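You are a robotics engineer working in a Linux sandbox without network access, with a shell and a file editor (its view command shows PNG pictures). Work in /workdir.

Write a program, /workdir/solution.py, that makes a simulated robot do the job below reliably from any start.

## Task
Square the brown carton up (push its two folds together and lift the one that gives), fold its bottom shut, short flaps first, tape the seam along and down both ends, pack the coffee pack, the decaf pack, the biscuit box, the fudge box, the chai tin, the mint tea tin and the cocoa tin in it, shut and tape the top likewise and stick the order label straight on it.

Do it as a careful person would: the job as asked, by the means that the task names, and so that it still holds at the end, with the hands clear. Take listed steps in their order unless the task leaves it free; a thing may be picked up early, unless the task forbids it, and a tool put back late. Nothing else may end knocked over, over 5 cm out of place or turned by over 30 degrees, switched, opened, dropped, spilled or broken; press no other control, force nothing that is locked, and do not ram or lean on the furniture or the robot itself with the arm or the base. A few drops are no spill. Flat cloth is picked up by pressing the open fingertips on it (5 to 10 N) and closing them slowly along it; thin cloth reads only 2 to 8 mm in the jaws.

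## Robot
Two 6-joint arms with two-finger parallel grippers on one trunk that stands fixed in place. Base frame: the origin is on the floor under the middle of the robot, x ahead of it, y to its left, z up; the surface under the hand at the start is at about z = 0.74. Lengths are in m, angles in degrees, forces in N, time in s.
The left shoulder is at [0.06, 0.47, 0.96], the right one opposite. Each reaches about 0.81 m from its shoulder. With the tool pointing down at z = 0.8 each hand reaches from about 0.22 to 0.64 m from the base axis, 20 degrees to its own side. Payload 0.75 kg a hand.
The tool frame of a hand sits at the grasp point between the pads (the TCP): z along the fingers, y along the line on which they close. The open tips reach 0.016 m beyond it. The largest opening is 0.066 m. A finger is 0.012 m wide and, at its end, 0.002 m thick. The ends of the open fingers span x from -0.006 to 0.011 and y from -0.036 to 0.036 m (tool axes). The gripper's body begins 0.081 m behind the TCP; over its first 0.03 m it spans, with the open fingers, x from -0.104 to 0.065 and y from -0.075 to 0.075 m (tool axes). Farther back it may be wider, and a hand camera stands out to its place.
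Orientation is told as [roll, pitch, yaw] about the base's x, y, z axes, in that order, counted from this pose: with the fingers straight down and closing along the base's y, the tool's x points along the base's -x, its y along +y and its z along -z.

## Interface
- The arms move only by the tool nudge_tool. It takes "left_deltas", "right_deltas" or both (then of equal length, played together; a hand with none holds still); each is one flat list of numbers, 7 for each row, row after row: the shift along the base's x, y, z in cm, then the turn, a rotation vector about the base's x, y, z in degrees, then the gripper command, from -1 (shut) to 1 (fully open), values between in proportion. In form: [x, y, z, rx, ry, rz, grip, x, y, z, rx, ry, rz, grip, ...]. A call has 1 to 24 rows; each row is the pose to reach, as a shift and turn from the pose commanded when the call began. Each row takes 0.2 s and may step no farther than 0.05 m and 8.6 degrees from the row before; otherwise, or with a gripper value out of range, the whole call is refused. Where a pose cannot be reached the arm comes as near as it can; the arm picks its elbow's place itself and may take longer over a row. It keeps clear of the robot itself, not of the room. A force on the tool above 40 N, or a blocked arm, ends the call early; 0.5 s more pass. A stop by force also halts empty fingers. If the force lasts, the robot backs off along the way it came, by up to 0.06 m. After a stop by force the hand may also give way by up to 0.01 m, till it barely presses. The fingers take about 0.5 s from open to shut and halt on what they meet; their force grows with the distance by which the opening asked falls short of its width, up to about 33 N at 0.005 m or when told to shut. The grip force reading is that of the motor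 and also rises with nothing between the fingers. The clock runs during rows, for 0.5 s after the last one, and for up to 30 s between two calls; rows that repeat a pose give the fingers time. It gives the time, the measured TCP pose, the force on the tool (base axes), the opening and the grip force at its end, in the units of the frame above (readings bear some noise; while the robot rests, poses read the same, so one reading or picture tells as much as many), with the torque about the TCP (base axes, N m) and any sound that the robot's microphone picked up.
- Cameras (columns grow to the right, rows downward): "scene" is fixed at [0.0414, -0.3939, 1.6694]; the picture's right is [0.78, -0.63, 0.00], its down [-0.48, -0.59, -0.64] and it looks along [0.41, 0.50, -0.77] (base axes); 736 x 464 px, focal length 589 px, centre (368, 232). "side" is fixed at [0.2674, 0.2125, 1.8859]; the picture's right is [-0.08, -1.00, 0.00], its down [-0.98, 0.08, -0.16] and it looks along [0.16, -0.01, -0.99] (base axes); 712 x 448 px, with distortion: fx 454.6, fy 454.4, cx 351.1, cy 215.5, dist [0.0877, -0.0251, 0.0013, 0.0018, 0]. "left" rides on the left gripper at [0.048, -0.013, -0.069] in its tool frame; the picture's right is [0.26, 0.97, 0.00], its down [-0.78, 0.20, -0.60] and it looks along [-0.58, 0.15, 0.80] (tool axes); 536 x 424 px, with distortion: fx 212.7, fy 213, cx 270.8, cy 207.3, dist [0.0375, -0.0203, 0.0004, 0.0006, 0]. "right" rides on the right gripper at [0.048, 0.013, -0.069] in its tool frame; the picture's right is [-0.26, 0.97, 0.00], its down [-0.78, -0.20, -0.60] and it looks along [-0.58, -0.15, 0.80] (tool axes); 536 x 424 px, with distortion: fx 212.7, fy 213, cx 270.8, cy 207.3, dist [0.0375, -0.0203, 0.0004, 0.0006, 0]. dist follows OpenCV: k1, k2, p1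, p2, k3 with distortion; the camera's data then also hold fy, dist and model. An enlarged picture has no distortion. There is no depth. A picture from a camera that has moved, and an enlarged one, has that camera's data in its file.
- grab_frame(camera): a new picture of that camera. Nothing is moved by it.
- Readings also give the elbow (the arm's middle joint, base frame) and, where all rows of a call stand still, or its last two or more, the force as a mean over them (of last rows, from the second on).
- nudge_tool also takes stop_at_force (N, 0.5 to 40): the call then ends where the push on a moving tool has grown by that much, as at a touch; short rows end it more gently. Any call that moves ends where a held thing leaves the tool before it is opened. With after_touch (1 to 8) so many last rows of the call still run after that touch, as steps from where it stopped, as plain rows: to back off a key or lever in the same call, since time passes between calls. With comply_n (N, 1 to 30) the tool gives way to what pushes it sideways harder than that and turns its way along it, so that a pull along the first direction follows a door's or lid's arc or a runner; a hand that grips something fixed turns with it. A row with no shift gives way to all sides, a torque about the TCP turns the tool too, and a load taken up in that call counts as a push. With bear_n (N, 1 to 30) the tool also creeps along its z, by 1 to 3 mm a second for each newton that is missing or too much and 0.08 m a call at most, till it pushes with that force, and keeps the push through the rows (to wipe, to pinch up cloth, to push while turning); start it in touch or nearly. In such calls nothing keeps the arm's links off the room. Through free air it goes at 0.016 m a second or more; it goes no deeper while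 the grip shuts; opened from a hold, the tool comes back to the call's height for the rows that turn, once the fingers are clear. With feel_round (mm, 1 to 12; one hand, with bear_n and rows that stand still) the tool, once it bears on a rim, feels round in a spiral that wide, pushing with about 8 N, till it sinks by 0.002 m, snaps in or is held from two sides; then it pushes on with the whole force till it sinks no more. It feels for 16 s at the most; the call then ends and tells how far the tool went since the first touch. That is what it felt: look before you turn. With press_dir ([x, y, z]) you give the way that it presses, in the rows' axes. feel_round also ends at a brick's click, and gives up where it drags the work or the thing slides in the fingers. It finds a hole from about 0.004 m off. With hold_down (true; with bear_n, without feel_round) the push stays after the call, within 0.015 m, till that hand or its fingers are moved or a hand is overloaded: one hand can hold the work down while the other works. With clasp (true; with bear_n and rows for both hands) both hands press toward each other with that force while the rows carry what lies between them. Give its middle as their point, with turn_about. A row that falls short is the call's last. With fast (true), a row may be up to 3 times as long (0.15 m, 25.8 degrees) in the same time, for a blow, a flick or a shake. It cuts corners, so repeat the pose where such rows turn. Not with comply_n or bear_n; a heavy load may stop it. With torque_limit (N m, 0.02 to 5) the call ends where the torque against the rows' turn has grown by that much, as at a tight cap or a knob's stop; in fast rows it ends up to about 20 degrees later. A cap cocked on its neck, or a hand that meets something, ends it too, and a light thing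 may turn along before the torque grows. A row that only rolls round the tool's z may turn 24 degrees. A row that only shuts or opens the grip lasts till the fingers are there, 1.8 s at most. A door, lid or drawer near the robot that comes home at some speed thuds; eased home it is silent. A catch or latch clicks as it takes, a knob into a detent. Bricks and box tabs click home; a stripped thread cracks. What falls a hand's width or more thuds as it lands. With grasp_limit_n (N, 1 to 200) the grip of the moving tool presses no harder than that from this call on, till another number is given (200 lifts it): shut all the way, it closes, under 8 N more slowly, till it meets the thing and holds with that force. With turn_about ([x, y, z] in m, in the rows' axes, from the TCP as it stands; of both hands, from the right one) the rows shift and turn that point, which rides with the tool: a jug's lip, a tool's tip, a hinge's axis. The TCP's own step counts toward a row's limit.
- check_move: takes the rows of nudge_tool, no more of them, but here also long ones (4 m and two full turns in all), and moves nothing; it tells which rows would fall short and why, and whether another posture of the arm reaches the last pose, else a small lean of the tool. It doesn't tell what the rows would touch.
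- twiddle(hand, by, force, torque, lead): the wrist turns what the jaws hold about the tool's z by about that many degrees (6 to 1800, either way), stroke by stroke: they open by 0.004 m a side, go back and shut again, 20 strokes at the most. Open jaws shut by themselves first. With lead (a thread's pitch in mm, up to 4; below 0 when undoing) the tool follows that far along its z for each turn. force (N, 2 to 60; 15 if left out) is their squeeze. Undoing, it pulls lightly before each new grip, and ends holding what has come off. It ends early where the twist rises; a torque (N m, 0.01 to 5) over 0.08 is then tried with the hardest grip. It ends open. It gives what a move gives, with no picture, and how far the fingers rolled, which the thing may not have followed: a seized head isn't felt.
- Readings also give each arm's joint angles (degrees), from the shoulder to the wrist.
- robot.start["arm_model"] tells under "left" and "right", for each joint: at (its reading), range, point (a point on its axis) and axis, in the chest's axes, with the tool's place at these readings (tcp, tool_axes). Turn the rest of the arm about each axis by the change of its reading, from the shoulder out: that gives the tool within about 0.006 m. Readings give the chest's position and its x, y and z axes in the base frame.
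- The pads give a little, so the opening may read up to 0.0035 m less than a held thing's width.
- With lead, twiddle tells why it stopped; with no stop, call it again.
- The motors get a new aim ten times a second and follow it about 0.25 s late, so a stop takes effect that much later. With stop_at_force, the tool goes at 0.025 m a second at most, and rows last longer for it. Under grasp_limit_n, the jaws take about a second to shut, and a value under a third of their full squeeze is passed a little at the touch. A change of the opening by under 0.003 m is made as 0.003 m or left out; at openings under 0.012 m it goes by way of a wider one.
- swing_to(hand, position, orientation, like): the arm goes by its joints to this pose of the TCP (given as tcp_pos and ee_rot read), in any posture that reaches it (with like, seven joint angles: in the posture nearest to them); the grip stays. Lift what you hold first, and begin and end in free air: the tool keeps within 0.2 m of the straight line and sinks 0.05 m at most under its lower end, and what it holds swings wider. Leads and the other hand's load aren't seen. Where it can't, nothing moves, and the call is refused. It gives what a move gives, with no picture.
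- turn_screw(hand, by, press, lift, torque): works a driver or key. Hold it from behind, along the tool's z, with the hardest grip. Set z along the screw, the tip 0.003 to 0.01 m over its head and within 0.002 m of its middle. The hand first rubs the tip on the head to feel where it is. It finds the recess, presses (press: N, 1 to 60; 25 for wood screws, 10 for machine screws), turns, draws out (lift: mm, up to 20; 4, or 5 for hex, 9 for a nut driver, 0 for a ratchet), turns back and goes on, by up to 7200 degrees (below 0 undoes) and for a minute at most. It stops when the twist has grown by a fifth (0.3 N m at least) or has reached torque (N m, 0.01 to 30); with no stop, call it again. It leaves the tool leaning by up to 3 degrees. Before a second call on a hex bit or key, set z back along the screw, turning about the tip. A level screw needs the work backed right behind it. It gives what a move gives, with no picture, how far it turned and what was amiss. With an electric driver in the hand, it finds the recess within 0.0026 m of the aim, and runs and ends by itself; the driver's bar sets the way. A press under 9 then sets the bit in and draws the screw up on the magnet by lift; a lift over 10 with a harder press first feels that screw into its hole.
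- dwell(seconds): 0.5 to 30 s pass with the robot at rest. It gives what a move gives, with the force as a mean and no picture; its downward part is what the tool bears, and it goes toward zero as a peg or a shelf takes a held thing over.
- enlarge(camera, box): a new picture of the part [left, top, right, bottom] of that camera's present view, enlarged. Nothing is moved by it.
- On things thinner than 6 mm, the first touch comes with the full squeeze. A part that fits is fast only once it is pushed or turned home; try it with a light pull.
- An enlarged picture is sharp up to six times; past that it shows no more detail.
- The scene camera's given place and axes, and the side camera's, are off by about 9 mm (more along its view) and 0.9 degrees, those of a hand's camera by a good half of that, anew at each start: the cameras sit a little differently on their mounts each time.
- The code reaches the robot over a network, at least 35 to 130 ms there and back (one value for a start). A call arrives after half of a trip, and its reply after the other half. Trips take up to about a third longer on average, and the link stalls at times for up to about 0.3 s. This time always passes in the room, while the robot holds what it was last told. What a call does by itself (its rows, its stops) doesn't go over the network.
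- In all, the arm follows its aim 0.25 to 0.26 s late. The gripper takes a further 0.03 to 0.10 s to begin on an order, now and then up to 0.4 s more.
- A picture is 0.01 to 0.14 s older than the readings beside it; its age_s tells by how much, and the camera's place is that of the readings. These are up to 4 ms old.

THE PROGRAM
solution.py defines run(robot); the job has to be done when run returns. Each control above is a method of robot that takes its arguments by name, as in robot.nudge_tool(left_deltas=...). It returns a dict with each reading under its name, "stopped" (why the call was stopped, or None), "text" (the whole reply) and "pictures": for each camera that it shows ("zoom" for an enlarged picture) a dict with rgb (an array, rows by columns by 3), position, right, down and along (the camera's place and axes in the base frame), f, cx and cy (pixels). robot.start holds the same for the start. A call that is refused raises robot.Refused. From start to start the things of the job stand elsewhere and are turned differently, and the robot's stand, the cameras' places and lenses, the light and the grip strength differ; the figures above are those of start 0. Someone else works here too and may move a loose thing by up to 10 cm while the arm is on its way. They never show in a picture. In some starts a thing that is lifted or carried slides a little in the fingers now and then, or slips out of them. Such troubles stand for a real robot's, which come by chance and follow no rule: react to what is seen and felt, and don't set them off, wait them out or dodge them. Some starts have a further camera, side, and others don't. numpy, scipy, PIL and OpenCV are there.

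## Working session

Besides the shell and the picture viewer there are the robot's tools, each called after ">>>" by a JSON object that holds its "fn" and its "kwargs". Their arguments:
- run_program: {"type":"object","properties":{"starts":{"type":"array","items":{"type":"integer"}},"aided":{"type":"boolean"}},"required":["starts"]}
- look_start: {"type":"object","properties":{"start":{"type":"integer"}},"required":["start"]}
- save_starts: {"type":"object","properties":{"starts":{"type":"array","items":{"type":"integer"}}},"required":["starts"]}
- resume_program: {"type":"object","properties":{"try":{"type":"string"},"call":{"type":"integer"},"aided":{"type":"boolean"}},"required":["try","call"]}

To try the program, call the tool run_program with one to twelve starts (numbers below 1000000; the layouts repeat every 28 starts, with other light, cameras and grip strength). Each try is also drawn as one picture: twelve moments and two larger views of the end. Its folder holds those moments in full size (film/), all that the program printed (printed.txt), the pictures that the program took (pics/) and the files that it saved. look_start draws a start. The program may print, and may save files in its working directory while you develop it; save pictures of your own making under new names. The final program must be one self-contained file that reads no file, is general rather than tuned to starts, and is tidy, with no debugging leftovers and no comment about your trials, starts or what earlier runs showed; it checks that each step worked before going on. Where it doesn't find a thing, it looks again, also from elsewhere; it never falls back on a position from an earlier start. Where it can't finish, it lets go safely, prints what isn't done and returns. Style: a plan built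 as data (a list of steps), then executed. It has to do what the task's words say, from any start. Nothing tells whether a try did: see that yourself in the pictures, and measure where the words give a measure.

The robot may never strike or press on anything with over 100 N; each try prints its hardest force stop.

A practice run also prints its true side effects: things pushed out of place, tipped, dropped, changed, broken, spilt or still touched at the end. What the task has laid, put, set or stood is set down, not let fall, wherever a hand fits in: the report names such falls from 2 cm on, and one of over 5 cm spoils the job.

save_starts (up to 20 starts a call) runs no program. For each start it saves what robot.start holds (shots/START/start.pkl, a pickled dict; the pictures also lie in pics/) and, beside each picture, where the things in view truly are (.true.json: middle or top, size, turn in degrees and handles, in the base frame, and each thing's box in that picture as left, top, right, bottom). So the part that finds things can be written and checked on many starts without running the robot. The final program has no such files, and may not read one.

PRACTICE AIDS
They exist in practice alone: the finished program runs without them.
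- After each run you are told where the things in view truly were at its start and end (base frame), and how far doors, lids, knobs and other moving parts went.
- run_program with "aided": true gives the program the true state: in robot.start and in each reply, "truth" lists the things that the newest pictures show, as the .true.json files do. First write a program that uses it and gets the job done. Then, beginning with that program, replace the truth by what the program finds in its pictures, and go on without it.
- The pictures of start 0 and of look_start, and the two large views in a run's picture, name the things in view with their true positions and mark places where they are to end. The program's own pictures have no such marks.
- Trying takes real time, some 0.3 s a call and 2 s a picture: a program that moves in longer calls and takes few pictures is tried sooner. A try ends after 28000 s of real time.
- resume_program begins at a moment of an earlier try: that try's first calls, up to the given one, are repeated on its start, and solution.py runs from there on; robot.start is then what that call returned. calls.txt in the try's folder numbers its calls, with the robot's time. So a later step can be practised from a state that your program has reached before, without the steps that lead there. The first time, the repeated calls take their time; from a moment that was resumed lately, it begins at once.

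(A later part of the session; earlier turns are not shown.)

>>> {"fn": "run_program", "kwargs": {"starts": [48,76,79,105,61,62,64,66], "aided": true}}

```text
start 48: the program ran to its end; ended at 1060 s after 728 calls; force stops 0; side effects: none; picture: runs/201_start48/film.png
truly, at the start (base frame, m): brown carton middle [0.485, 0.017, 0.742], turned -88.0 degrees; coffee pack middle [0.342, 0.201, 0.757], turned -10.0 degrees; brown carton inside top [0.44, 0.015, 0.828], turned -88.0 degrees; decaf pack middle [0.713, 0.338, 0.757], turned 92.0 degrees; biscuit box middle [0.483, 0.23, 0.755], turned 63.0 degrees; fudge box middle [0.613, 0.396, 0.754], turned 22.0 degrees; chai tin middle [0.601, 0.182, 0.758], turned -111.0 degrees; mint tea tin middle [0.48, 0.399, 0.758], turned -132.0 degrees; cocoa tin middle [0.625, 0.289, 0.758], turned 160.0 degrees; order label middle [0.746, -0.307, 0.815], turned -80.0 degrees; brown carton front bottom flap middle [0.391, 0.013, 0.742], turned to 0.0 degrees (shut 90.0, open 0.0); brown carton back bottom flap middle [0.398, -0.156, 0.752], turned to 0.0 degrees (shut 90.0, open 0.0); brown carton left bottom flap middle [0.393, 0.049, 0.749], turned to 0.0 degrees (shut 90.0, open 0.0); brown carton right bottom flap middle [0.403, -0.191, 0.745], turned to -0.0 degrees (shut 90.0, open 0.0); brown carton back wall middle [0.491, -0.152, 0.752], turned to 178.0 degrees (shut 90.0, open 0.0); brown carton left wall middle [0.483, 0.052, 0.749], turned to 2.0 degrees (shut 90.0, open 0.0)
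truly, at the end (base frame, m): brown carton middle [0.417, 0.023, 0.792], turned -23.0 degrees; coffee pack middle [0.362, 0.016, 0.764], turned -20.0 degrees; brown carton inside top [0.384, -0.057, 0.748], turned -23.0 degrees; decaf pack middle [0.459, -0.032, 0.764], turned 157.0 degrees; biscuit box middle [0.315, -0.093, 0.762], turned -26.0 degrees; fudge box middle [0.42, -0.128, 0.761], turned -22.0 degrees; chai tin middle [0.438, -0.084, 0.777], turned -116.0 degrees; mint tea tin middle [0.39, -0.063, 0.761], turned -113.0 degrees; cocoa tin middle [0.337, -0.038, 0.765], turned 157.0 degrees; order label middle [0.37, -0.097, 0.845], turned -114.0 degrees; brown carton back top flap middle [0.372, -0.099, 0.843], turned to 90.2 degrees (shut 90.0, open 0.0); brown carton front top flap middle [0.401, -0.017, 0.843], turned to 90.2 degrees (shut 90.0, open 0.0); brown carton right top flap middle [0.459, -0.09, 0.839], turned to 90.0 degrees (shut 90.0, open 0.0); brown carton left top flap middle [0.314, -0.027, 0.839], turned to 90.0 degrees (shut 90.0, open 0.0); brown carton back wall middle [0.355, -0.139, 0.792], turned to 91.8 degrees (shut 90.0, open 0.0); red tape gun middle [0.461, -0.426, 0.769], turned 10.0 degrees
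truly, parts that move: brown carton front bottom flap turns from 90 (shut) to 0 (open) degrees: 0 at the start, 0 to 90.4 on the way, 90 at the end; brown carton back bottom flap turns from 90 (shut) to 0 (open) degrees: 0 at the start, -0.7 to 90.4 on the way, 90 at the end; brown carton left bottom flap turns from 90 (shut) to 0 (open) degrees: 0 at the start, 0 to 153.3 on the way, 89.7 at the end; brown carton right bottom flap turns from 90 (shut) to 0 (open) degrees: -0 at the start, -0 to 152.9 on the way, 89.7 at the end; brown carton back wall turns from 90 (shut) to 0 (open) degrees: 178 at the start, 45 to 178 on the way, 91.8 at the end; brown carton left wall turns from 90 (shut) to 0 (open) degrees: 2 at the start, 2 to 135 on the way, 88.2 at the end; brown carton front top flap turns from 90 (shut) to 0 (open) degrees: 0 at the start, 0 to 90.3 on the way, 90.2 at the end; brown carton left top flap turns from 90 (shut) to 0 (open) degrees: 0 at the start, 0 to 129.5 on the way, 90 at the end

start 76: the program ran to its end; ended at 1093 s after 735 calls; force stops 0; side effects: none; picture: runs/201_start76/film.png
truly, at the start (base frame, m): brown carton middle [0.485, 0.017, 0.742], turned -88.0 degrees; coffee pack middle [0.342, 0.201, 0.757], turned -10.0 degrees; brown carton inside top [0.44, 0.016, 0.828], turned -88.0 degrees; decaf pack middle [0.713, 0.339, 0.757], turned 92.0 degrees; biscuit box middle [0.483, 0.23, 0.755], turned 63.0 degrees; fudge box middle [0.613, 0.396, 0.754], turned 22.0 degrees; chai tin middle [0.601, 0.182, 0.758], turned -111.0 degrees; mint tea tin middle [0.48, 0.399, 0.758], turned -132.0 degrees; cocoa tin middle [0.624, 0.289, 0.758], turned 160.0 degrees; order label middle [0.746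, -0.307, 0.815], turned -80.0 degrees; brown carton front bottom flap middle [0.391, 0.014, 0.742], turned to 0.0 degrees (shut 90.0, open 0.0); brown carton left bottom flap middle [0.393, 0.049, 0.749], turned to 0.0 degrees (shut 90.0, open 0.0); brown carton back bottom flap middle [0.398, -0.156, 0.752], turned to 0.0 degrees (shut 90.0, open 0.0); brown carton left wall middle [0.483, 0.053, 0.749], turned to 2.0 degrees (shut 90.0, open 0.0); brown carton right bottom flap middle [0.403, -0.191, 0.745], turned to -0.0 degrees (shut 90.0, open 0.0); brown carton back wall middle [0.492, -0.152, 0.752], turned to 178.0 degrees (shut 90.0, open 0.0)
truly, at the end (base frame, m): brown carton middle [0.416, 0.024, 0.792], turned -21.0 degrees; coffee pack middle [0.358, 0.019, 0.764], turned -21.0 degrees; decaf pack middle [0.452, -0.017, 0.764], turned 159.0 degrees; biscuit box middle [0.313, -0.091, 0.762], turned -26.0 degrees; fudge box middle [0.416, -0.136, 0.761], turned -21.0 degrees; chai tin middle [0.445, -0.083, 0.765], turned -112.0 degrees; mint tea tin middle [0.394, -0.06, 0.761], turned -112.0 degrees; cocoa tin middle [0.339, -0.038, 0.765], turned 158.0 degrees; order label middle [0.372, -0.095, 0.845], turned -110.0 degrees; brown carton back top flap middle [0.374, -0.099, 0.843], turned to 90.2 degrees (shut 90.0, open 0.0); brown carton front top flap middle [0.401, -0.016, 0.843], turned to 90.2 degrees (shut 90.0, open 0.0); brown carton right top flap middle [0.461, -0.087, 0.839], turned to 90.0 degrees (shut 90.0, open 0.0); brown carton back wall middle [0.358, -0.14, 0.792], turned to 91.4 degrees (shut 90.0, open 0.0); brown carton left top flap middle [0.314, -0.029, 0.839], turned to 90.0 degrees (shut 90.0, open 0.0); red tape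 gun middle [0.46, -0.424, 0.769], turned 11.0 degrees; brown carton right wall middle [0.501, -0.101, 0.792], turned to 88.6 degrees (shut 90.0, open 0.0)
truly, parts that move: brown carton front bottom flap turns from 90 (shut) to 0 (open) degrees: 0 at the start, 0 to 90.4 on the way, 90 at the end; brown carton left bottom flap turns from 90 (shut) to 0 (open) degrees: 0 at the start, 0 to 153.8 on the way, 89.7 at the end; brown carton back bottom flap turns from 90 (shut) to 0 (open) degrees: 0 at the start, -0.3 to 90.5 on the way, 90 at the end; brown carton left wall turns from 90 (shut) to 0 (open) degrees: 2 at the start, 2 to 135 on the way, 88.6 at the end; brown carton right bottom flap turns from 90 (shut) to 0 (open) degrees: -0 at the start, -0 to 152.9 on the way, 89.7 at the end; brown carton back wall turns from 90 (shut) to 0 (open) degrees: 178 at the start, 45 to 178 on the way, 91.4 at the end; brown carton front top flap turns from 90 (shut) to 0 (open) degrees: 0 at the start, 0 to 90.3 on the way, 90.2 at the end; brown carton left top flap turns from 90 (shut) to 0 (open) degrees: 0 at the start, 0 to 129.5 on the way, 90 at the end

start 79: the program ran to its end; ended at 1038 s after 670 calls; force stops 0; side effects: none; picture: runs/201_start79/film.png
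truly, at the start (base frame, m): coffee pack middle [0.39, 0.28, 0.757], turned -87.0 degrees; brown carton inside top [0.455, 0.065, 0.828], turned -90.0 degrees; decaf pack middle [0.475, 0.28, 0.757], turned -92.0 degrees; biscuit box middle [0.695, 0.18, 0.755], turned -56.0 degrees; fudge box middle [0.695, 0.365, 0.754], turned 138.0 degrees; chai tin middle [0.43, 0.478, 0.758], turned -109.0 degrees; mint tea tin middle [0.395, 0.376, 0.758], turned -73.0 degrees; cocoa tin middle [0.569, 0.47, 0.758], turned -113.0 degrees; order label middle [0.745, -0.32, 0.815], turned -90.0 degrees; brown carton back bottom flap middle [0.406, -0.105, 0.752], turned to 0.0 degrees (shut 90.0, open 0.0); brown carton front bottom flap middle [0.406, 0.065, 0.742], turned to 0.0 degrees (shut 90.0, open 0.0); brown carton back wall middle [0.5, -0.105, 0.752], turned to 178.0 degrees (shut 90.0, open 0.0); brown carton left bottom flap middle [0.41, 0.1, 0.749], turned to 0.0 degrees (shut 90.0, open 0.0); brown carton left wall middle [0.5, 0.1, 0.749], turned to 2.0 degrees (shut 90.0, open 0.0); brown carton back top flap middle [0.594, -0.105, 0.752], turned to 0.0 degrees (shut 90.0, open 0.0); brown carton front top flap middle [0.594, 0.065, 0.742], turned to 0.0 degrees (shut 90.0, open 0.0)
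truly, at the end (base frame, m): brown carton middle [0.421, 0.025, 0.792], turned -21.0 degrees; coffee pack middle [0.365, 0.018, 0.764], turned -21.0 degrees; decaf pack middle [0.463, -0.022, 0.764], turned -21.0 degrees; biscuit box middle [0.32, -0.093, 0.762], turned 157.0 degrees; fudge box middle [0.424, -0.134, 0.761], turned 156.0 degrees; chai tin middle [0.445, -0.082, 0.765], turned -111.0 degrees; mint tea tin middle [0.392, -0.06, 0.761], turned -111.0 degrees; cocoa tin middle [0.342, -0.038, 0.765], turned -111.0 degrees; order label middle [0.374, -0.097, 0.845], turned -111.0 degrees; brown carton back top flap middle [0.377, -0.098, 0.843], turned to 90.2 degrees (shut 90.0, open 0.0); brown carton front top flap middle [0.405, -0.016, 0.843], turned to 90.2 degrees (shut 90.0, open 0.0); brown carton right top flap middle [0.464, -0.086, 0.839], turned to 90.0 degrees (shut 90.0, open 0.0); brown carton back wall middle [0.361, -0.139, 0.792], turned to 91.1 degrees (shut 90.0, open 0.0); brown carton left top flap middle [0.318, -0.028, 0.839], turned to 90.0 degrees (shut 90.0, open 0.0); red tape gun middle [0.509, -0.373, 0.769], turned 14.0 degrees; brown carton left wall middle [0.277, -0.014, 0.792], turned to 88.9 degrees (shut 90.0, open 0.0)
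truly, parts that move: brown carton back bottom flap turns from 90 (shut) to 0 (open) degrees: 0 at the start, -1.6 to 90.5 on the way, 90 at the end; brown carton front bottom flap turns from 90 (shut) to 0 (open) degrees: 0 at the start, 0 to 90.4 on the way, 90 at the end; brown carton back wall turns from 90 (shut) to 0 (open) degrees: 178 at the start, 45 to 178 on the way, 91.1 at the end; brown carton left bottom flap turns from 90 (shut) to 0 (open) degrees: 0 at the start, 0 to 154.1 on the way, 89.7 at the end; brown carton left wall turns from 90 (shut) to 0 (open) degrees: 2 at the start, 2 to 135 on the way, 88.9 at the end; brown carton back top flap turns from 90 (shut) to 0 (open) degrees: 0 at the start, -0.6 to 90.3 on the way, 90.2 at the end; brown carton front top flap turns from 90 (shut) to 0 (open) degrees: 0 at the start, 0 to 90.3 on the way, 90.2 at the end; brown carton left top flap turns from 90 (shut) to 0 (open) degrees: 0 at the start, -0.2 to 129.4 on the way, 90 at the end

start 105: the program ran to its end; ended at 1138 s after 766 calls; force stops 1, the hardest at 40 N; side effects: none; picture: runs/201_start105/film.png
truly, at the start (base frame, m): brown carton middle [0.45, 0.015, 0.742], turned -90.0 degrees; coffee pack middle [0.293, 0.282, 0.757], turned 92.0 degrees; brown carton inside top [0.405, 0.015, 0.828], turned -90.0 degrees; decaf pack middle [0.681, 0.219, 0.757], turned -111.0 degrees; biscuit box middle [0.464, 0.421, 0.755], turned -171.0 degrees; fudge box middle [0.43, 0.294, 0.754], turned -68.0 degrees; chai tin middle [0.586, 0.417, 0.758], turned -19.0 degrees; mint tea tin middle [0.323, 0.392, 0.758], turned 91.0 degrees; cocoa tin middle [0.512, 0.236, 0.758], turned -140.0 degrees; order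 label middle [0.695, -0.37, 0.815], turned -90.0 degrees; brown carton front bottom flap middle [0.356, 0.015, 0.742], turned to 0.0 degrees (shut 90.0, open 0.0); brown carton back bottom flap middle [0.356, -0.155, 0.752], turned to 0.0 degrees (shut 90.0, open 0.0); brown carton left bottom flap middle [0.36, 0.05, 0.749], turned to 0.0 degrees (shut 90.0, open 0.0); brown carton right bottom flap middle [0.36, -0.19, 0.745], turned to -0.0 degrees (shut 90.0, open 0.0); brown carton back wall middle [0.45, -0.155, 0.752], turned to 178.0 degrees (shut 90.0, open 0.0); brown carton left wall middle [0.45, 0.05, 0.749], turned to 2.0 degrees (shut 90.0, open 0.0)
truly, at the end (base frame, m): brown carton middle [0.431, 0.027, 0.792], turned -19.0 degrees; coffee pack middle [0.377, 0.015, 0.764], turned 165.0 degrees; decaf pack middle [0.478, -0.018, 0.764], turned -20.0 degrees; biscuit box middle [0.34, -0.097, 0.762], turned 158.0 degrees; fudge box middle [0.442, -0.135, 0.761], turned -19.0 degrees; chai tin middle [0.461, -0.078, 0.765], turned -109.0 degrees; mint tea tin middle [0.407, -0.062, 0.761], turned -19.0 degrees; cocoa tin middle [0.355, -0.041, 0.765], turned 161.0 degrees; order label middle [0.389, -0.094, 0.845], turned -110.0 degrees; brown carton back top flap middle [0.394, -0.098, 0.843], turned to 90.2 degrees (shut 90.0, open 0.0); brown carton front top flap middle [0.417, -0.014, 0.843], turned to 90.2 degrees (shut 90.0, open 0.0); brown carton right top flap middle [0.479, -0.084, 0.839], turned to 90.0 degrees (shut 90.0, open 0.0); brown carton back wall middle [0.379, -0.139, 0.792], turned to 92.2 degrees (shut 90.0, open 0.0); brown carton left top flap middle [0.331, -0.029, 0.839], turned to 90.0 degrees (shut 90.0, open 0.0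); red tape gun middle [0.461, -0.428, 0.769], turned 10.0 degrees; brown carton left wall middle [0.29, -0.016, 0.792], turned to 87.8 degrees (shut 90.0, open 0.0)
truly, parts that move: brown carton front bottom flap turns from 90 (shut) to 0 (open) degrees: 0 at the start, 0 to 90.3 on the way, 90 at the end; brown carton back bottom flap turns from 90 (shut) to 0 (open) degrees: 0 at the start, -1.9 to 90.3 on the way, 90 at the end; brown carton left bottom flap turns from 90 (shut) to 0 (open) degrees: 0 at the start, 0 to 153.6 on the way, 89.7 at the end; brown carton right bottom flap turns from 90 (shut) to 0 (open) degrees: -0 at the start, -0 to 152.2 on the way, 89.8 at the end; brown carton back wall turns from 90 (shut) to 0 (open) degrees: 178 at the start, 45 to 178 on the way, 92.2 at the end; brown carton left wall turns from 90 (shut) to 0 (open) degrees: 2 at the start, 2 to 135 on the way, 87.8 at the end; brown carton front top flap turns from 90 (shut) to 0 (open) degrees: 0 at the start, 0 to 90.3 on the way, 90.2 at the end; brown carton left top flap turns from 90 (shut) to 0 (open) degrees: 0 at the start, 0 to 127.4 on the way, 90 at the end

start 61: the program ran to its end; ended at 1014 s after 706 calls; force stops 0; side effects: none; picture: runs/201_start61/film.png
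truly, at the start (base frame, m): brown carton middle [0.404, 0.02, 0.742], turned -68.0 degrees; coffee pack middle [0.341, 0.291, 0.757], turned -17.0 degrees; brown carton inside top [0.363, 0.004, 0.828], turned -68.0 degrees; decaf pack middle [0.584, 0.496, 0.757], turned 74.0 degrees; biscuit box middle [0.338, 0.536, 0.755], turned -69.0 degrees; fudge box middle [0.477, 0.248, 0.754], turned 46.0 degrees; chai tin middle [0.311, 0.382, 0.758], turned -159.0 degrees; mint tea tin middle [0.62, 0.116, 0.758], turned -107.0 degrees; cocoa tin middle [0.423, 0.417, 0.758], turned -43.0 degrees; order label middle [0.686, -0.288, 0.815], turned -70.0 degrees; brown carton left bottom flap middle [0.308, 0.019, 0.749], turned to 0.0 degrees (shut 90.0, open 0.0); brown carton front bottom flap middle [0.317, -0.015, 0.742], turned to 0.0 degrees (shut 90.0, open 0.0); brown carton left wall middle [0.391, 0.053, 0.749], turned to 2.0 degrees (shut 90.0, open 0.0); brown carton back bottom flap middle [0.381, -0.172, 0.752], turned to 0.0 degrees (shut 90.0, open 0.0); brown carton back wall middle [0.468, -0.137, 0.752], turned to 178.0 degrees (shut 90.0, open 0.0); brown carton left top flap middle [0.474, 0.087, 0.749], turned to 0.0 degrees (shut 90.0, open 0.0)
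truly, at the end (base frame, m): brown carton middle [0.422, 0.03, 0.792], turned -22.0 degrees; coffee pack middle [0.37, 0.024, 0.764], turned -22.0 degrees; decaf pack middle [0.465, -0.016, 0.764], turned -22.0 degrees; biscuit box middle [0.324, -0.087, 0.762], turned -27.0 degrees; fudge box middle [0.419, -0.127, 0.761], turned -23.0 degrees; chai tin middle [0.451, -0.077, 0.765], turned 67.0 degrees; mint tea tin middle [0.392, -0.052, 0.761], turned -113.0 degrees; cocoa tin middle [0.346, -0.031, 0.765], turned -22.0 degrees; order label middle [0.379, -0.09, 0.845], turned -113.0 degrees; brown carton back top flap middle [0.378, -0.093, 0.843], turned to 90.2 degrees (shut 90.0, open 0.0); brown carton front top flap middle [0.406, -0.01, 0.843], turned to 90.2 degrees (shut 90.0, open 0.0); brown carton left top flap middle [0.32, -0.021, 0.839], turned to 90.0 degrees (shut 90.0, open 0.0); brown carton back wall middle [0.362, -0.133, 0.792], turned to 91.9 degrees (shut 90.0, open 0.0); brown carton right top flap middle [0.465, -0.082, 0.839], turned to 90.0 degrees (shut 90.0, open 0.0); red tape gun middle [0.415, -0.382, 0.769], turned 5.0 degrees; brown carton left wall middle [0.279, -0.006, 0.792], turned to 88.1 degrees (shut 90.0, open 0.0)
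truly, parts that move: brown carton left bottom flap turns from 90 (shut) to 0 (open) degrees: 0 at the start, 0 to 153.7 on the way, 89.7 at the end; brown carton front bottom flap turns from 90 (shut) to 0 (open) degrees: 0 at the start, 0 to 90.4 on the way, 90 at the end; brown carton left wall turns from 90 (shut) to 0 (open) degrees: 2 at the start, 2 to 135 on the way, 88.1 at the end; brown carton back bottom flap turns from 90 (shut) to 0 (open) degrees: 0 at the start, -1 to 90.4 on the way, 90 at the end; brown carton back wall turns from 90 (shut) to 0 (open) degrees: 178 at the start, 45 to 178 on the way, 91.9 at the end; brown carton left top flap turns from 90 (shut) to 0 (open) degrees: 0 at the start, 0 to 129.5 on the way, 90 at the end; brown carton front top flap turns from 90 (shut) to 0 (open) degrees: 0 at the start, 0 to 90.3 on the way, 90.2 at the end; brown carton back top flap turns from 90 (shut) to 0 (open) degrees: 0 at the start, -1.8 to 90.3 on the way, 90.2 at the end

start 62: the program ran to its end; ended at 1064 s after 673 calls; force stops 0; side effects: none; picture: runs/201_start62/film.png
truly, at the start (base frame, m): brown carton middle [0.5, -0.035, 0.742], turned -90.0 degrees; coffee pack middle [0.401, 0.21, 0.757], turned 21.0 degrees; brown carton inside top [0.455, -0.035, 0.828], turned -90.0 degrees; decaf pack middle [0.561, 0.382, 0.757], turned -132.0 degrees; biscuit box middle [0.56, 0.18, 0.755], turned -88.0 degrees; fudge box middle [0.663, 0.158, 0.754], turned 84.0 degrees; chai tin middle [0.681, 0.352, 0.758], turned -111.0 degrees; mint tea tin middle [0.443, 0.369, 0.758], turned 122.0 degrees; cocoa tin middle [0.357, 0.319, 0.758], turned 59.0 degrees; order label middle [0.745, -0.42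, 0.815], turned -90.0 degrees; brown carton front bottom flap middle [0.406, -0.035, 0.742], turned to 0.0 degrees (shut 90.0, open 0.0); brown carton left bottom flap middle [0.41, 0.0, 0.749], turned to 0.0 degrees (shut 90.0, open 0.0); brown carton back bottom flap middle [0.406, -0.205, 0.752], turned to 0.0 degrees (shut 90.0, open 0.0); brown carton right bottom flap middle [0.41, -0.24, 0.745], turned to -0.0 degrees (shut 90.0, open 0.0); brown carton left wall middle [0.5, 0.0, 0.749], turned to 2.0 degrees (shut 90.0, open 0.0); brown carton back wall middle [0.5, -0.205, 0.752], turned to 178.0 degrees (shut 90.0, open 0.0)
truly, at the end (base frame, m): brown carton middle [0.428, 0.029, 0.792], turned -21.0 degrees; coffee pack middle [0.372, 0.023, 0.764], turned -22.0 degrees; decaf pack middle [0.471, -0.016, 0.764], turned 159.0 degrees; biscuit box middle [0.325, -0.09, 0.762], turned -22.0 degrees; fudge box middle [0.431, -0.13, 0.761], turned 158.0 degrees; chai tin middle [0.453, -0.076, 0.765], turned -112.0 degrees; mint tea tin middle [0.398, -0.055, 0.761], turned 68.0 degrees; cocoa tin middle [0.352, -0.035, 0.765], turned 68.0 degrees; order label middle [0.382, -0.096, 0.845], turned -112.0 degrees; brown carton back top flap middle [0.384, -0.094, 0.843], turned to 90.2 degrees (shut 90.0, open 0.0); brown carton front top flap middle [0.412, -0.011, 0.843], turned to 90.2 degrees (shut 90.0, open 0.0); brown carton left top flap middle [0.325, -0.023, 0.839], turned to 90.0 degrees (shut 90.0, open 0.0); brown carton right top flap middle [0.471, -0.081, 0.839], turned to 90.0 degrees (shut 90.0, open 0.0); brown carton back wall middle [0.368, -0.134, 0.792], turned to 91.3 degrees (shut 90.0, open 0.0); brown carton left wall middle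 [0.285, -0.008, 0.792], turned to 88.7 degrees (shut 90.0, open 0.0); brown carton right wall middle [0.512, -0.096, 0.792], turned to 88.7 degrees (shut 90.0, open 0.0)
truly, parts that move: brown carton front bottom flap turns from 90 (shut) to 0 (open) degrees: 0 at the start, 0 to 90.4 on the way, 90 at the end; brown carton left bottom flap turns from 90 (shut) to 0 (open) degrees: 0 at the start, 0 to 154.6 on the way, 89.7 at the end; brown carton back bottom flap turns from 90 (shut) to 0 (open) degrees: 0 at the start, 0 to 90.4 on the way, 90 at the end; brown carton right bottom flap turns from 90 (shut) to 0 (open) degrees: -0 at the start, -0 to 152.3 on the way, 89.8 at the end; brown carton left wall turns from 90 (shut) to 0 (open) degrees: 2 at the start, 2 to 135 on the way, 88.7 at the end; brown carton back wall turns from 90 (shut) to 0 (open) degrees: 178 at the start, 45 to 178 on the way, 91.3 at the end; brown carton left top flap turns from 90 (shut) to 0 (open) degrees: 0 at the start, 0 to 129.5 on the way, 90 at the end; brown carton front top flap turns from 90 (shut) to 0 (open) degrees: 0 at the start, 0 to 90.3 on the way, 90.2 at the end

start 64: the program ran to its end; ended at 1028 s after 678 calls; force stops 1, the hardest at 40 N; side effects: none; picture: runs/201_start64/film.png
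truly, at the start (base frame, m): brown carton middle [0.364, 0.062, 0.742], turned -87.0 degrees; coffee pack middle [0.424, 0.532, 0.757], turned 76.0 degrees; brown carton inside top [0.319, 0.059, 0.828], turned -87.0 degrees; decaf pack middle [0.366, 0.347, 0.757], turned -56.0 degrees; biscuit box middle [0.618, 0.391, 0.755], turned 51.0 degrees; fudge box middle [0.477, 0.355, 0.754], turned 113.0 degrees; chai tin middle [0.338, 0.448, 0.758], turned 178.0 degrees; mint tea tin middle [0.64, 0.121, 0.758], turned 126.0 degrees; cocoa tin middle [0.471, 0.25, 0.758], turned 167.0 degrees; order label middle [0.641, -0.274, 0.815], turned -75.0 degrees; brown carton front bottom flap middle [0.27, 0.056, 0.742], turned to 0.0 degrees (shut 90.0, open 0.0); brown carton left bottom flap middle [0.272, 0.092, 0.749], turned to 0.0 degrees (shut 90.0, open 0.0); brown carton left wall middle [0.362, 0.097, 0.749], turned to 2.0 degrees (shut 90.0, open 0.0); brown carton back bottom flap middle [0.28, -0.113, 0.752], turned to 0.0 degrees (shut 90.0, open 0.0); brown carton back wall middle [0.374, -0.108, 0.752], turned to 178.0 degrees (shut 90.0, open 0.0); brown carton right bottom flap middle [0.286, -0.148, 0.745], turned to -0.0 degrees (shut 90.0, open 0.0)
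truly, at the end (base frame, m): brown carton middle [0.424, 0.031, 0.792], turned -21.0 degrees; coffee pack middle [0.369, 0.02, 0.764], turned -22.0 degrees; brown carton inside top [0.392, -0.05, 0.748], turned -21.0 degrees; decaf pack middle [0.467, -0.016, 0.764], turned -23.0 degrees; biscuit box middle [0.335, -0.092, 0.762], turned -19.0 degrees; fudge box middle [0.425, -0.129, 0.761], turned 159.0 degrees; chai tin middle [0.454, -0.079, 0.765], turned 69.0 degrees; mint tea tin middle [0.4, -0.061, 0.761], turned 158.0 degrees; cocoa tin middle [0.353, -0.04, 0.765], turned 162.0 degrees; order label middle [0.381, -0.091, 0.845], turned -111.0 degrees; brown carton back top flap middle [0.383, -0.093, 0.843], turned to 90.2 degrees (shut 90.0, open 0.0); brown carton front top flap middle [0.408, -0.009, 0.843], turned to 90.2 degrees (shut 90.0, open 0.0); brown carton left top flap middle [0.323, -0.021, 0.839], turned to 90.0 degrees (shut 90.0, open 0.0); red tape gun middle [0.412, -0.383, 0.769], turned 6.0 degrees; brown carton right top flap middle [0.468, -0.081, 0.839], turned to 90.0 degrees (shut 90.0, open 0.0); brown carton back wall middle [0.367, -0.133, 0.792], turned to 92.3 degrees (shut 90.0, open 0.0)
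truly, parts that move: brown carton front bottom flap turns from 90 (shut) to 0 (open) degrees: 0 at the start, -0.2 to 90.4 on the way, 90 at the end; brown carton left bottom flap turns from 90 (shut) to 0 (open) degrees: 0 at the start, -0.1 to 154.8 on the way, 89.7 at the end; brown carton left wall turns from 90 (shut) to 0 (open) degrees: 2 at the start, 2 to 135 on the way, 87.7 at the end; brown carton back bottom flap turns from 90 (shut) to 0 (open) degrees: 0 at the start, -2.3 to 90.4 on the way, 90 at the end; brown carton back wall turns from 90 (shut) to 0 (open) degrees: 178 at the start, 45 to 178 on the way, 92.3 at the end; brown carton right bottom flap turns from 90 (shut) to 0 (open) degrees: -0 at the start, -0 to 152.3 on the way, 89.7 at the end; brown carton back top flap turns from 90 (shut) to 0 (open) degrees: 0 at the start, -0.9 to 90.3 on the way, 90.2 at the end; brown carton front top flap turns from 90 (shut) to 0 (open) degrees: 0 at the start, -0.3 to 90.3 on the way, 90.2 at the end

start 66: the program ran to its end; ended at 972 s after 677 calls; force stops 0; side effects: none; picture: runs/201_start66/film.png
truly, at the start (base frame, m): brown carton middle [0.45, 0.115, 0.742], turned -90.0 degrees; coffee pack middle [0.318, 0.311, 0.757], turned 126.0 degrees; brown carton inside top [0.405, 0.115, 0.828], turned -90.0 degrees; decaf pack middle [0.425, 0.33, 0.757], turned -92.0 degrees; biscuit box middle [0.677, 0.221, 0.755], turned -89.0 degrees; fudge box middle [0.663, 0.393, 0.754], turned -169.0 degrees; chai tin middle [0.341, 0.417, 0.758], turned -91.0 degrees; mint tea tin middle [0.512, 0.537, 0.758], turned -115.0 degrees; cocoa tin middle [0.43, 0.463, 0.758], turned -116.0 degrees; order label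 middle [0.695, -0.27, 0.815], turned -90.0 degrees; brown carton back bottom flap middle [0.356, -0.055, 0.752], turned to 0.0 degrees (shut 90.0, open 0.0); brown carton right bottom flap middle [0.36, -0.09, 0.745], turned to -0.0 degrees (shut 90.0, open 0.0); brown carton front bottom flap middle [0.356, 0.115, 0.742], turned to 0.0 degrees (shut 90.0, open 0.0); brown carton back wall middle [0.45, -0.055, 0.752], turned to 178.0 degrees (shut 90.0, open 0.0); brown carton left bottom flap middle [0.36, 0.15, 0.749], turned to 0.0 degrees (shut 90.0, open 0.0); brown carton right wall middle [0.45, -0.09, 0.745], turned to 2.0 degrees (shut 90.0, open 0.0)
truly, at the end (base frame, m): brown carton middle [0.431, 0.032, 0.792], turned -22.0 degrees; coffee pack middle [0.382, 0.022, 0.764], turned 160.0 degrees; decaf pack middle [0.475, -0.014, 0.764], turned -22.0 degrees; biscuit box middle [0.336, -0.09, 0.762], turned -22.0 degrees; fudge box middle [0.434, -0.13, 0.761], turned 158.0 degrees; chai tin middle [0.462, -0.081, 0.765], turned 158.0 degrees; mint tea tin middle [0.412, -0.06, 0.763], turned -111.0 degrees; cocoa tin middle [0.356, -0.038, 0.765], turned -110.0 degrees; order label middle [0.385, -0.089, 0.845], turned -112.0 degrees; brown carton back top flap middle [0.384, -0.09, 0.843], turned to 90.2 degrees (shut 90.0, open 0.0); brown carton front top flap middle [0.414, -0.008, 0.843], turned to 90.2 degrees (shut 90.0, open 0.0); brown carton left top flap middle [0.326, -0.018, 0.839], turned to 90.0 degrees (shut 90.0, open 0.0); brown carton right top flap middle [0.472, -0.079, 0.839], turned to 90.0 degrees (shut 90.0, open 0.0); red tape gun middle [0.461, -0.326, 0.769], turned 10.0 degrees; brown carton back wall middle [0.367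, -0.129, 0.792], turned to 91.0 degrees (shut 90.0, open 0.0); brown carton left wall middle [0.286, -0.003, 0.792], turned to 89.0 degrees (shut 90.0, open 0.0)
truly, parts that move: brown carton back bottom flap turns from 90 (shut) to 0 (open) degrees: 0 at the start, -1.4 to 90.6 on the way, 90 at the end; brown carton right bottom flap turns from 90 (shut) to 0 (open) degrees: -0 at the start, -0 to 152.6 on the way, 89.7 at the end; brown carton front bottom flap turns from 90 (shut) to 0 (open) degrees: 0 at the start, 0 to 90.5 on the way, 90 at the end; brown carton back wall turns from 90 (shut) to 0 (open) degrees: 178 at the start, 45 to 178 on the way, 91 at the end; brown carton left bottom flap turns from 90 (shut) to 0 (open) degrees: 0 at the start, 0 to 155.6 on the way, 89.7 at the end; brown carton right wall turns from 90 (shut) to 0 (open) degrees: 2 at the start, 2 to 135 on the way, 89 at the end; brown carton back top flap turns from 90 (shut) to 0 (open) degrees: 0 at the start, -1 to 90.3 on the way, 90.2 at the end; brown carton right top flap turns from 90 (shut) to 0 (open) degrees: -0 at the start, -0 to 129.5 on the way, 90 at the end
```

```bash
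cd /workdir; for d in runs/201_*; do echo "== $d: $(grep -h 'turn t=' $d/log.txt | awk '{printf "%s%s ", ($3=="seen"?"s":""), $4}')"; grep -h -E "sized|took label|labelled|FAILED|>>|check false|recovered|ALL DONE|NOT DONE|: [a-z]" $d/log.txt | grep -v "heard: snap$\|heard: rip, snap$" | cut -c1-170; done
```

```text
== runs/201_start105: 360 1 150 s146 175 s174 180 180 
  >> t=562.5 stopped in row 5 (left hand): the held thing left the tool; the commanded pose is now the measured one
   FAILED t=562.5 | l p(413,327,841) e(0,0,0) r0.0 F(0,0,0) o23.0 | r p(384,-312,1077) e(0,0,0) r0.0 F(1,-1,1) o65.9
pack the fudge box: stopped in row 5 (left hand): the held thing left the tool; the commanded pose is now the measured one
   recovered t=580
STEP 11.3 check false t=582.4
  >> t=729.0 stopped in row 6 (left hand): the held thing left the tool; the commanded pose is now the measured one
   FAILED t=729.0 | l p(514,228,868) e(0,0,0) r0.0 F(4,-2,0) o26.7 | r p(385,-313,1073) e(0,0,0) r0.0 F(-1,-1,-1) o65.9
pack the cocoa tin: stopped in row 6 (left hand): the held thing left the tool; the commanded pose is now the measured one
   recovered t=747
STEP 14.3 check false t=749.5
  >> t=953.4 stopped in row 12 (left hand): the force on the tool passed its limit at 40 N (the readings are from after the stop); the commanded pose is now the measured 
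   sized q0.84 orde(-6,-4,90) z1
   took label t=1106.5 | r p(557,-367,942) e(4,1,-4) r0.6 F(4,1,-3) o0.0
   labelled True label at(-1,-37,1) yaw 0.0 tilt 0 est (402,-60,793) y-20 sh87 U(87,87,86,87) | err(-3,-4,1) -0.7 up(0,0,10) phi88 bT=90 fT=90 lT=90 rT=90
ALL DONE t=1137 real 1585
== runs/201_start48: 360 2 154 s150 175 s174 183 180 
   sized q0.85 orde(12,8,-90) z3
   took label t=1029.5 | r p(621,-318,946) e(2,0,2) r0.3 F(5,2,-4) o0.2
   labelled True label at(-7,-50,1) yaw -1.3 tilt 0 est (395,-53,793) y-23 sh87 U(86,90,86,87) | err(9,5,1) 0.0 up(0,0,10) phi88 bT=90 fT=90 lT=90 rT=90
ALL DONE t=1060 real 1553
== runs/201_start61: 360 3 185 s186 185 180 
   FAILED t=546.1 | l p(505,279,766) e(2,0,0) r0.3 F(-2,1,2) o29.9 | r p(325,-302,1072) e(-1,1,-1) r0.2 F(-1,-1,0) o66.0
pack the fudge box: the fudge box isn't between the fingers
   recovered t=559
STEP 11.3 check false t=561.2
   sized q0.84 orde(1,-1,-90) z2
   took label t=970.3 | r p(562,-342,944) e(4,0,0) r0.5 F(7,0,-3) o0.0
   labelled True label at(-1,-41,1) yaw -0.4 tilt 0 est (395,-52,793) y-23 sh87 U(86,89,87,86) | err(3,-1,1) -0.6 up(0,0,10) phi88 bT=90 fT=90 lT=90 rT=90
ALL DONE t=1014 real 1442
== runs/201_start62: 360 99 258 s254 124 s130 167 s170 186 180 
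   sized q0.84 orde(-7,-1,90) z3
   took label t=1031.4 | r p(603,-415,947) e(1,0,-1) r0.4 F(8,1,-3) o0.0
   labelled True label at(9,-43,1) yaw -0.4 tilt 0 est (390,-52,793) y-22 sh88 U(88,87,85,88) | err(-8,0,1) -0.4 up(0,0,10) phi89 bT=90 fT=90 lT=90 rT=90
ALL DONE t=1063 real 1539
== runs/201_start64: 360 8 167 s162 181 180 
  >> t=77.1 stopped in row 3 (left hand): the force on the tool passed its limit at 40 N (the readings are from after the stop); the commanded pose is now the measured on
   FAILED t=77.1 | l p(352,225,813) e(0,0,0) r0.0 F(0,0,0) o7.3 | r p(367,-18,928) e(0,0,0) r0.0 F(2,1,2) o14.2
square the carton up: stopped in row 3 (left hand): the force on the tool passed its limit at 40 N (the readings are from after the stop); the commanded pose is now the m
   recovered t=95
STEP 2.2 check false t=95.0
  >> t=939.5 heard: snap, rip
   sized q0.84 orde(-4,-3,-90) z1
   took label t=994.4 | r p(503,-308,945) e(0,0,-2) r0.5 F(4,2,-3) o0.0
   labelled True label at(5,-41,1) yaw 0.8 tilt 0 est (392,-52,793) y-22 sh86 U(88,88,87,89) | err(-4,-1,1) -0.5 up(0,0,10) phi88 bT=90 fT=90 lT=90 rT=90
ALL DONE t=1028 real 1472
== runs/201_start66: 360 1 145 s146 171 s174 180 180 
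  >> t=885.7 heard: snap, rip
   sized q0.84 orde(-6,-7,90) z-1
   took label t=942.4 | r p(553,-269,943) e(0,2,-1) r0.5 F(8,3,-3) o0.0
   labelled True label at(4,-38,1) yaw 0.2 tilt 0 est (396,-52,793) y-22 sh89 U(85,85,84,85) | err(-3,-4,1) 0.1 up(0,0,10) phi89 bT=90 fT=90 lT=90 rT=90
ALL DONE t=972 real 1444
== runs/201_start76: 360 2 180 s182 183 180 
  >> t=994.0 heard: snap, rip
   sized q0.85 orde(11,8,-90) z3
   took label t=1059.3 | r p(621,-319,946) e(3,0,2) r0.4 F(7,2,-3) o0.4
   labelled True label at(-7,-49,1) yaw 1.1 tilt 0 est (396,-52,793) y-21 sh87 U(86,88,87,85) | err(9,6,1) -0.3 up(0,0,10) phi89 bT=90 fT=90 lT=90 rT=90
ALL DONE t=1092 real 1556
== runs/201_start79: 360 1 152 s150 174 s170 183 180 
   sized q0.84 orde(5,4,-90) z1
   took label t=1004.0 | r p(615,-309,944) e(2,2,-2) r0.7 F(6,2,-3) o0.0
   labelled True label at(-5,-47,1) yaw 0.1 tilt 0 est (395,-55,793) y-21 sh88 U(86,86,85,86) | err(4,2,1) -0.1 up(0,0,10) phi89 bT=90 fT=90 lT=90 rT=90
ALL DONE t=1038 real 1498
```

```bash
cd /workdir && cat build.sh && ./build.sh final && cp solution.py old/final_v3.py && wc solution.py && ls src old
```

```text
#!/bin/bash
# build.sh [final] : concatenates the sources into solution.py
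cd /workdir; F="core see calib rig job fold tape pack label plan"; [ "$1" != final ] && F="$F dev opts"
for f in $F; do [ -f src/$f.py ] && { cat src/$f.py; echo; echo; }; done | sed -e :a -e '/^\n*$/{$d;N;ba' -e '}' > solution.py; python3 -m py_compile solution.py
  2239  14828 119004 solution.py
old:
final_v1.py
final_v2.py
final_v3.py
src
src_0830
src_0930
src_0945
src_1130
src_1150
src_1240
src_1430
src_1505
src_1650
src_1750
src_1920
src_2010
src_2150

src:
calib.py
core.py
dev.py
fold.py
job.py
label.py
opts.py
pack.py
plan.py
rig.py
see.py
tape.py
```

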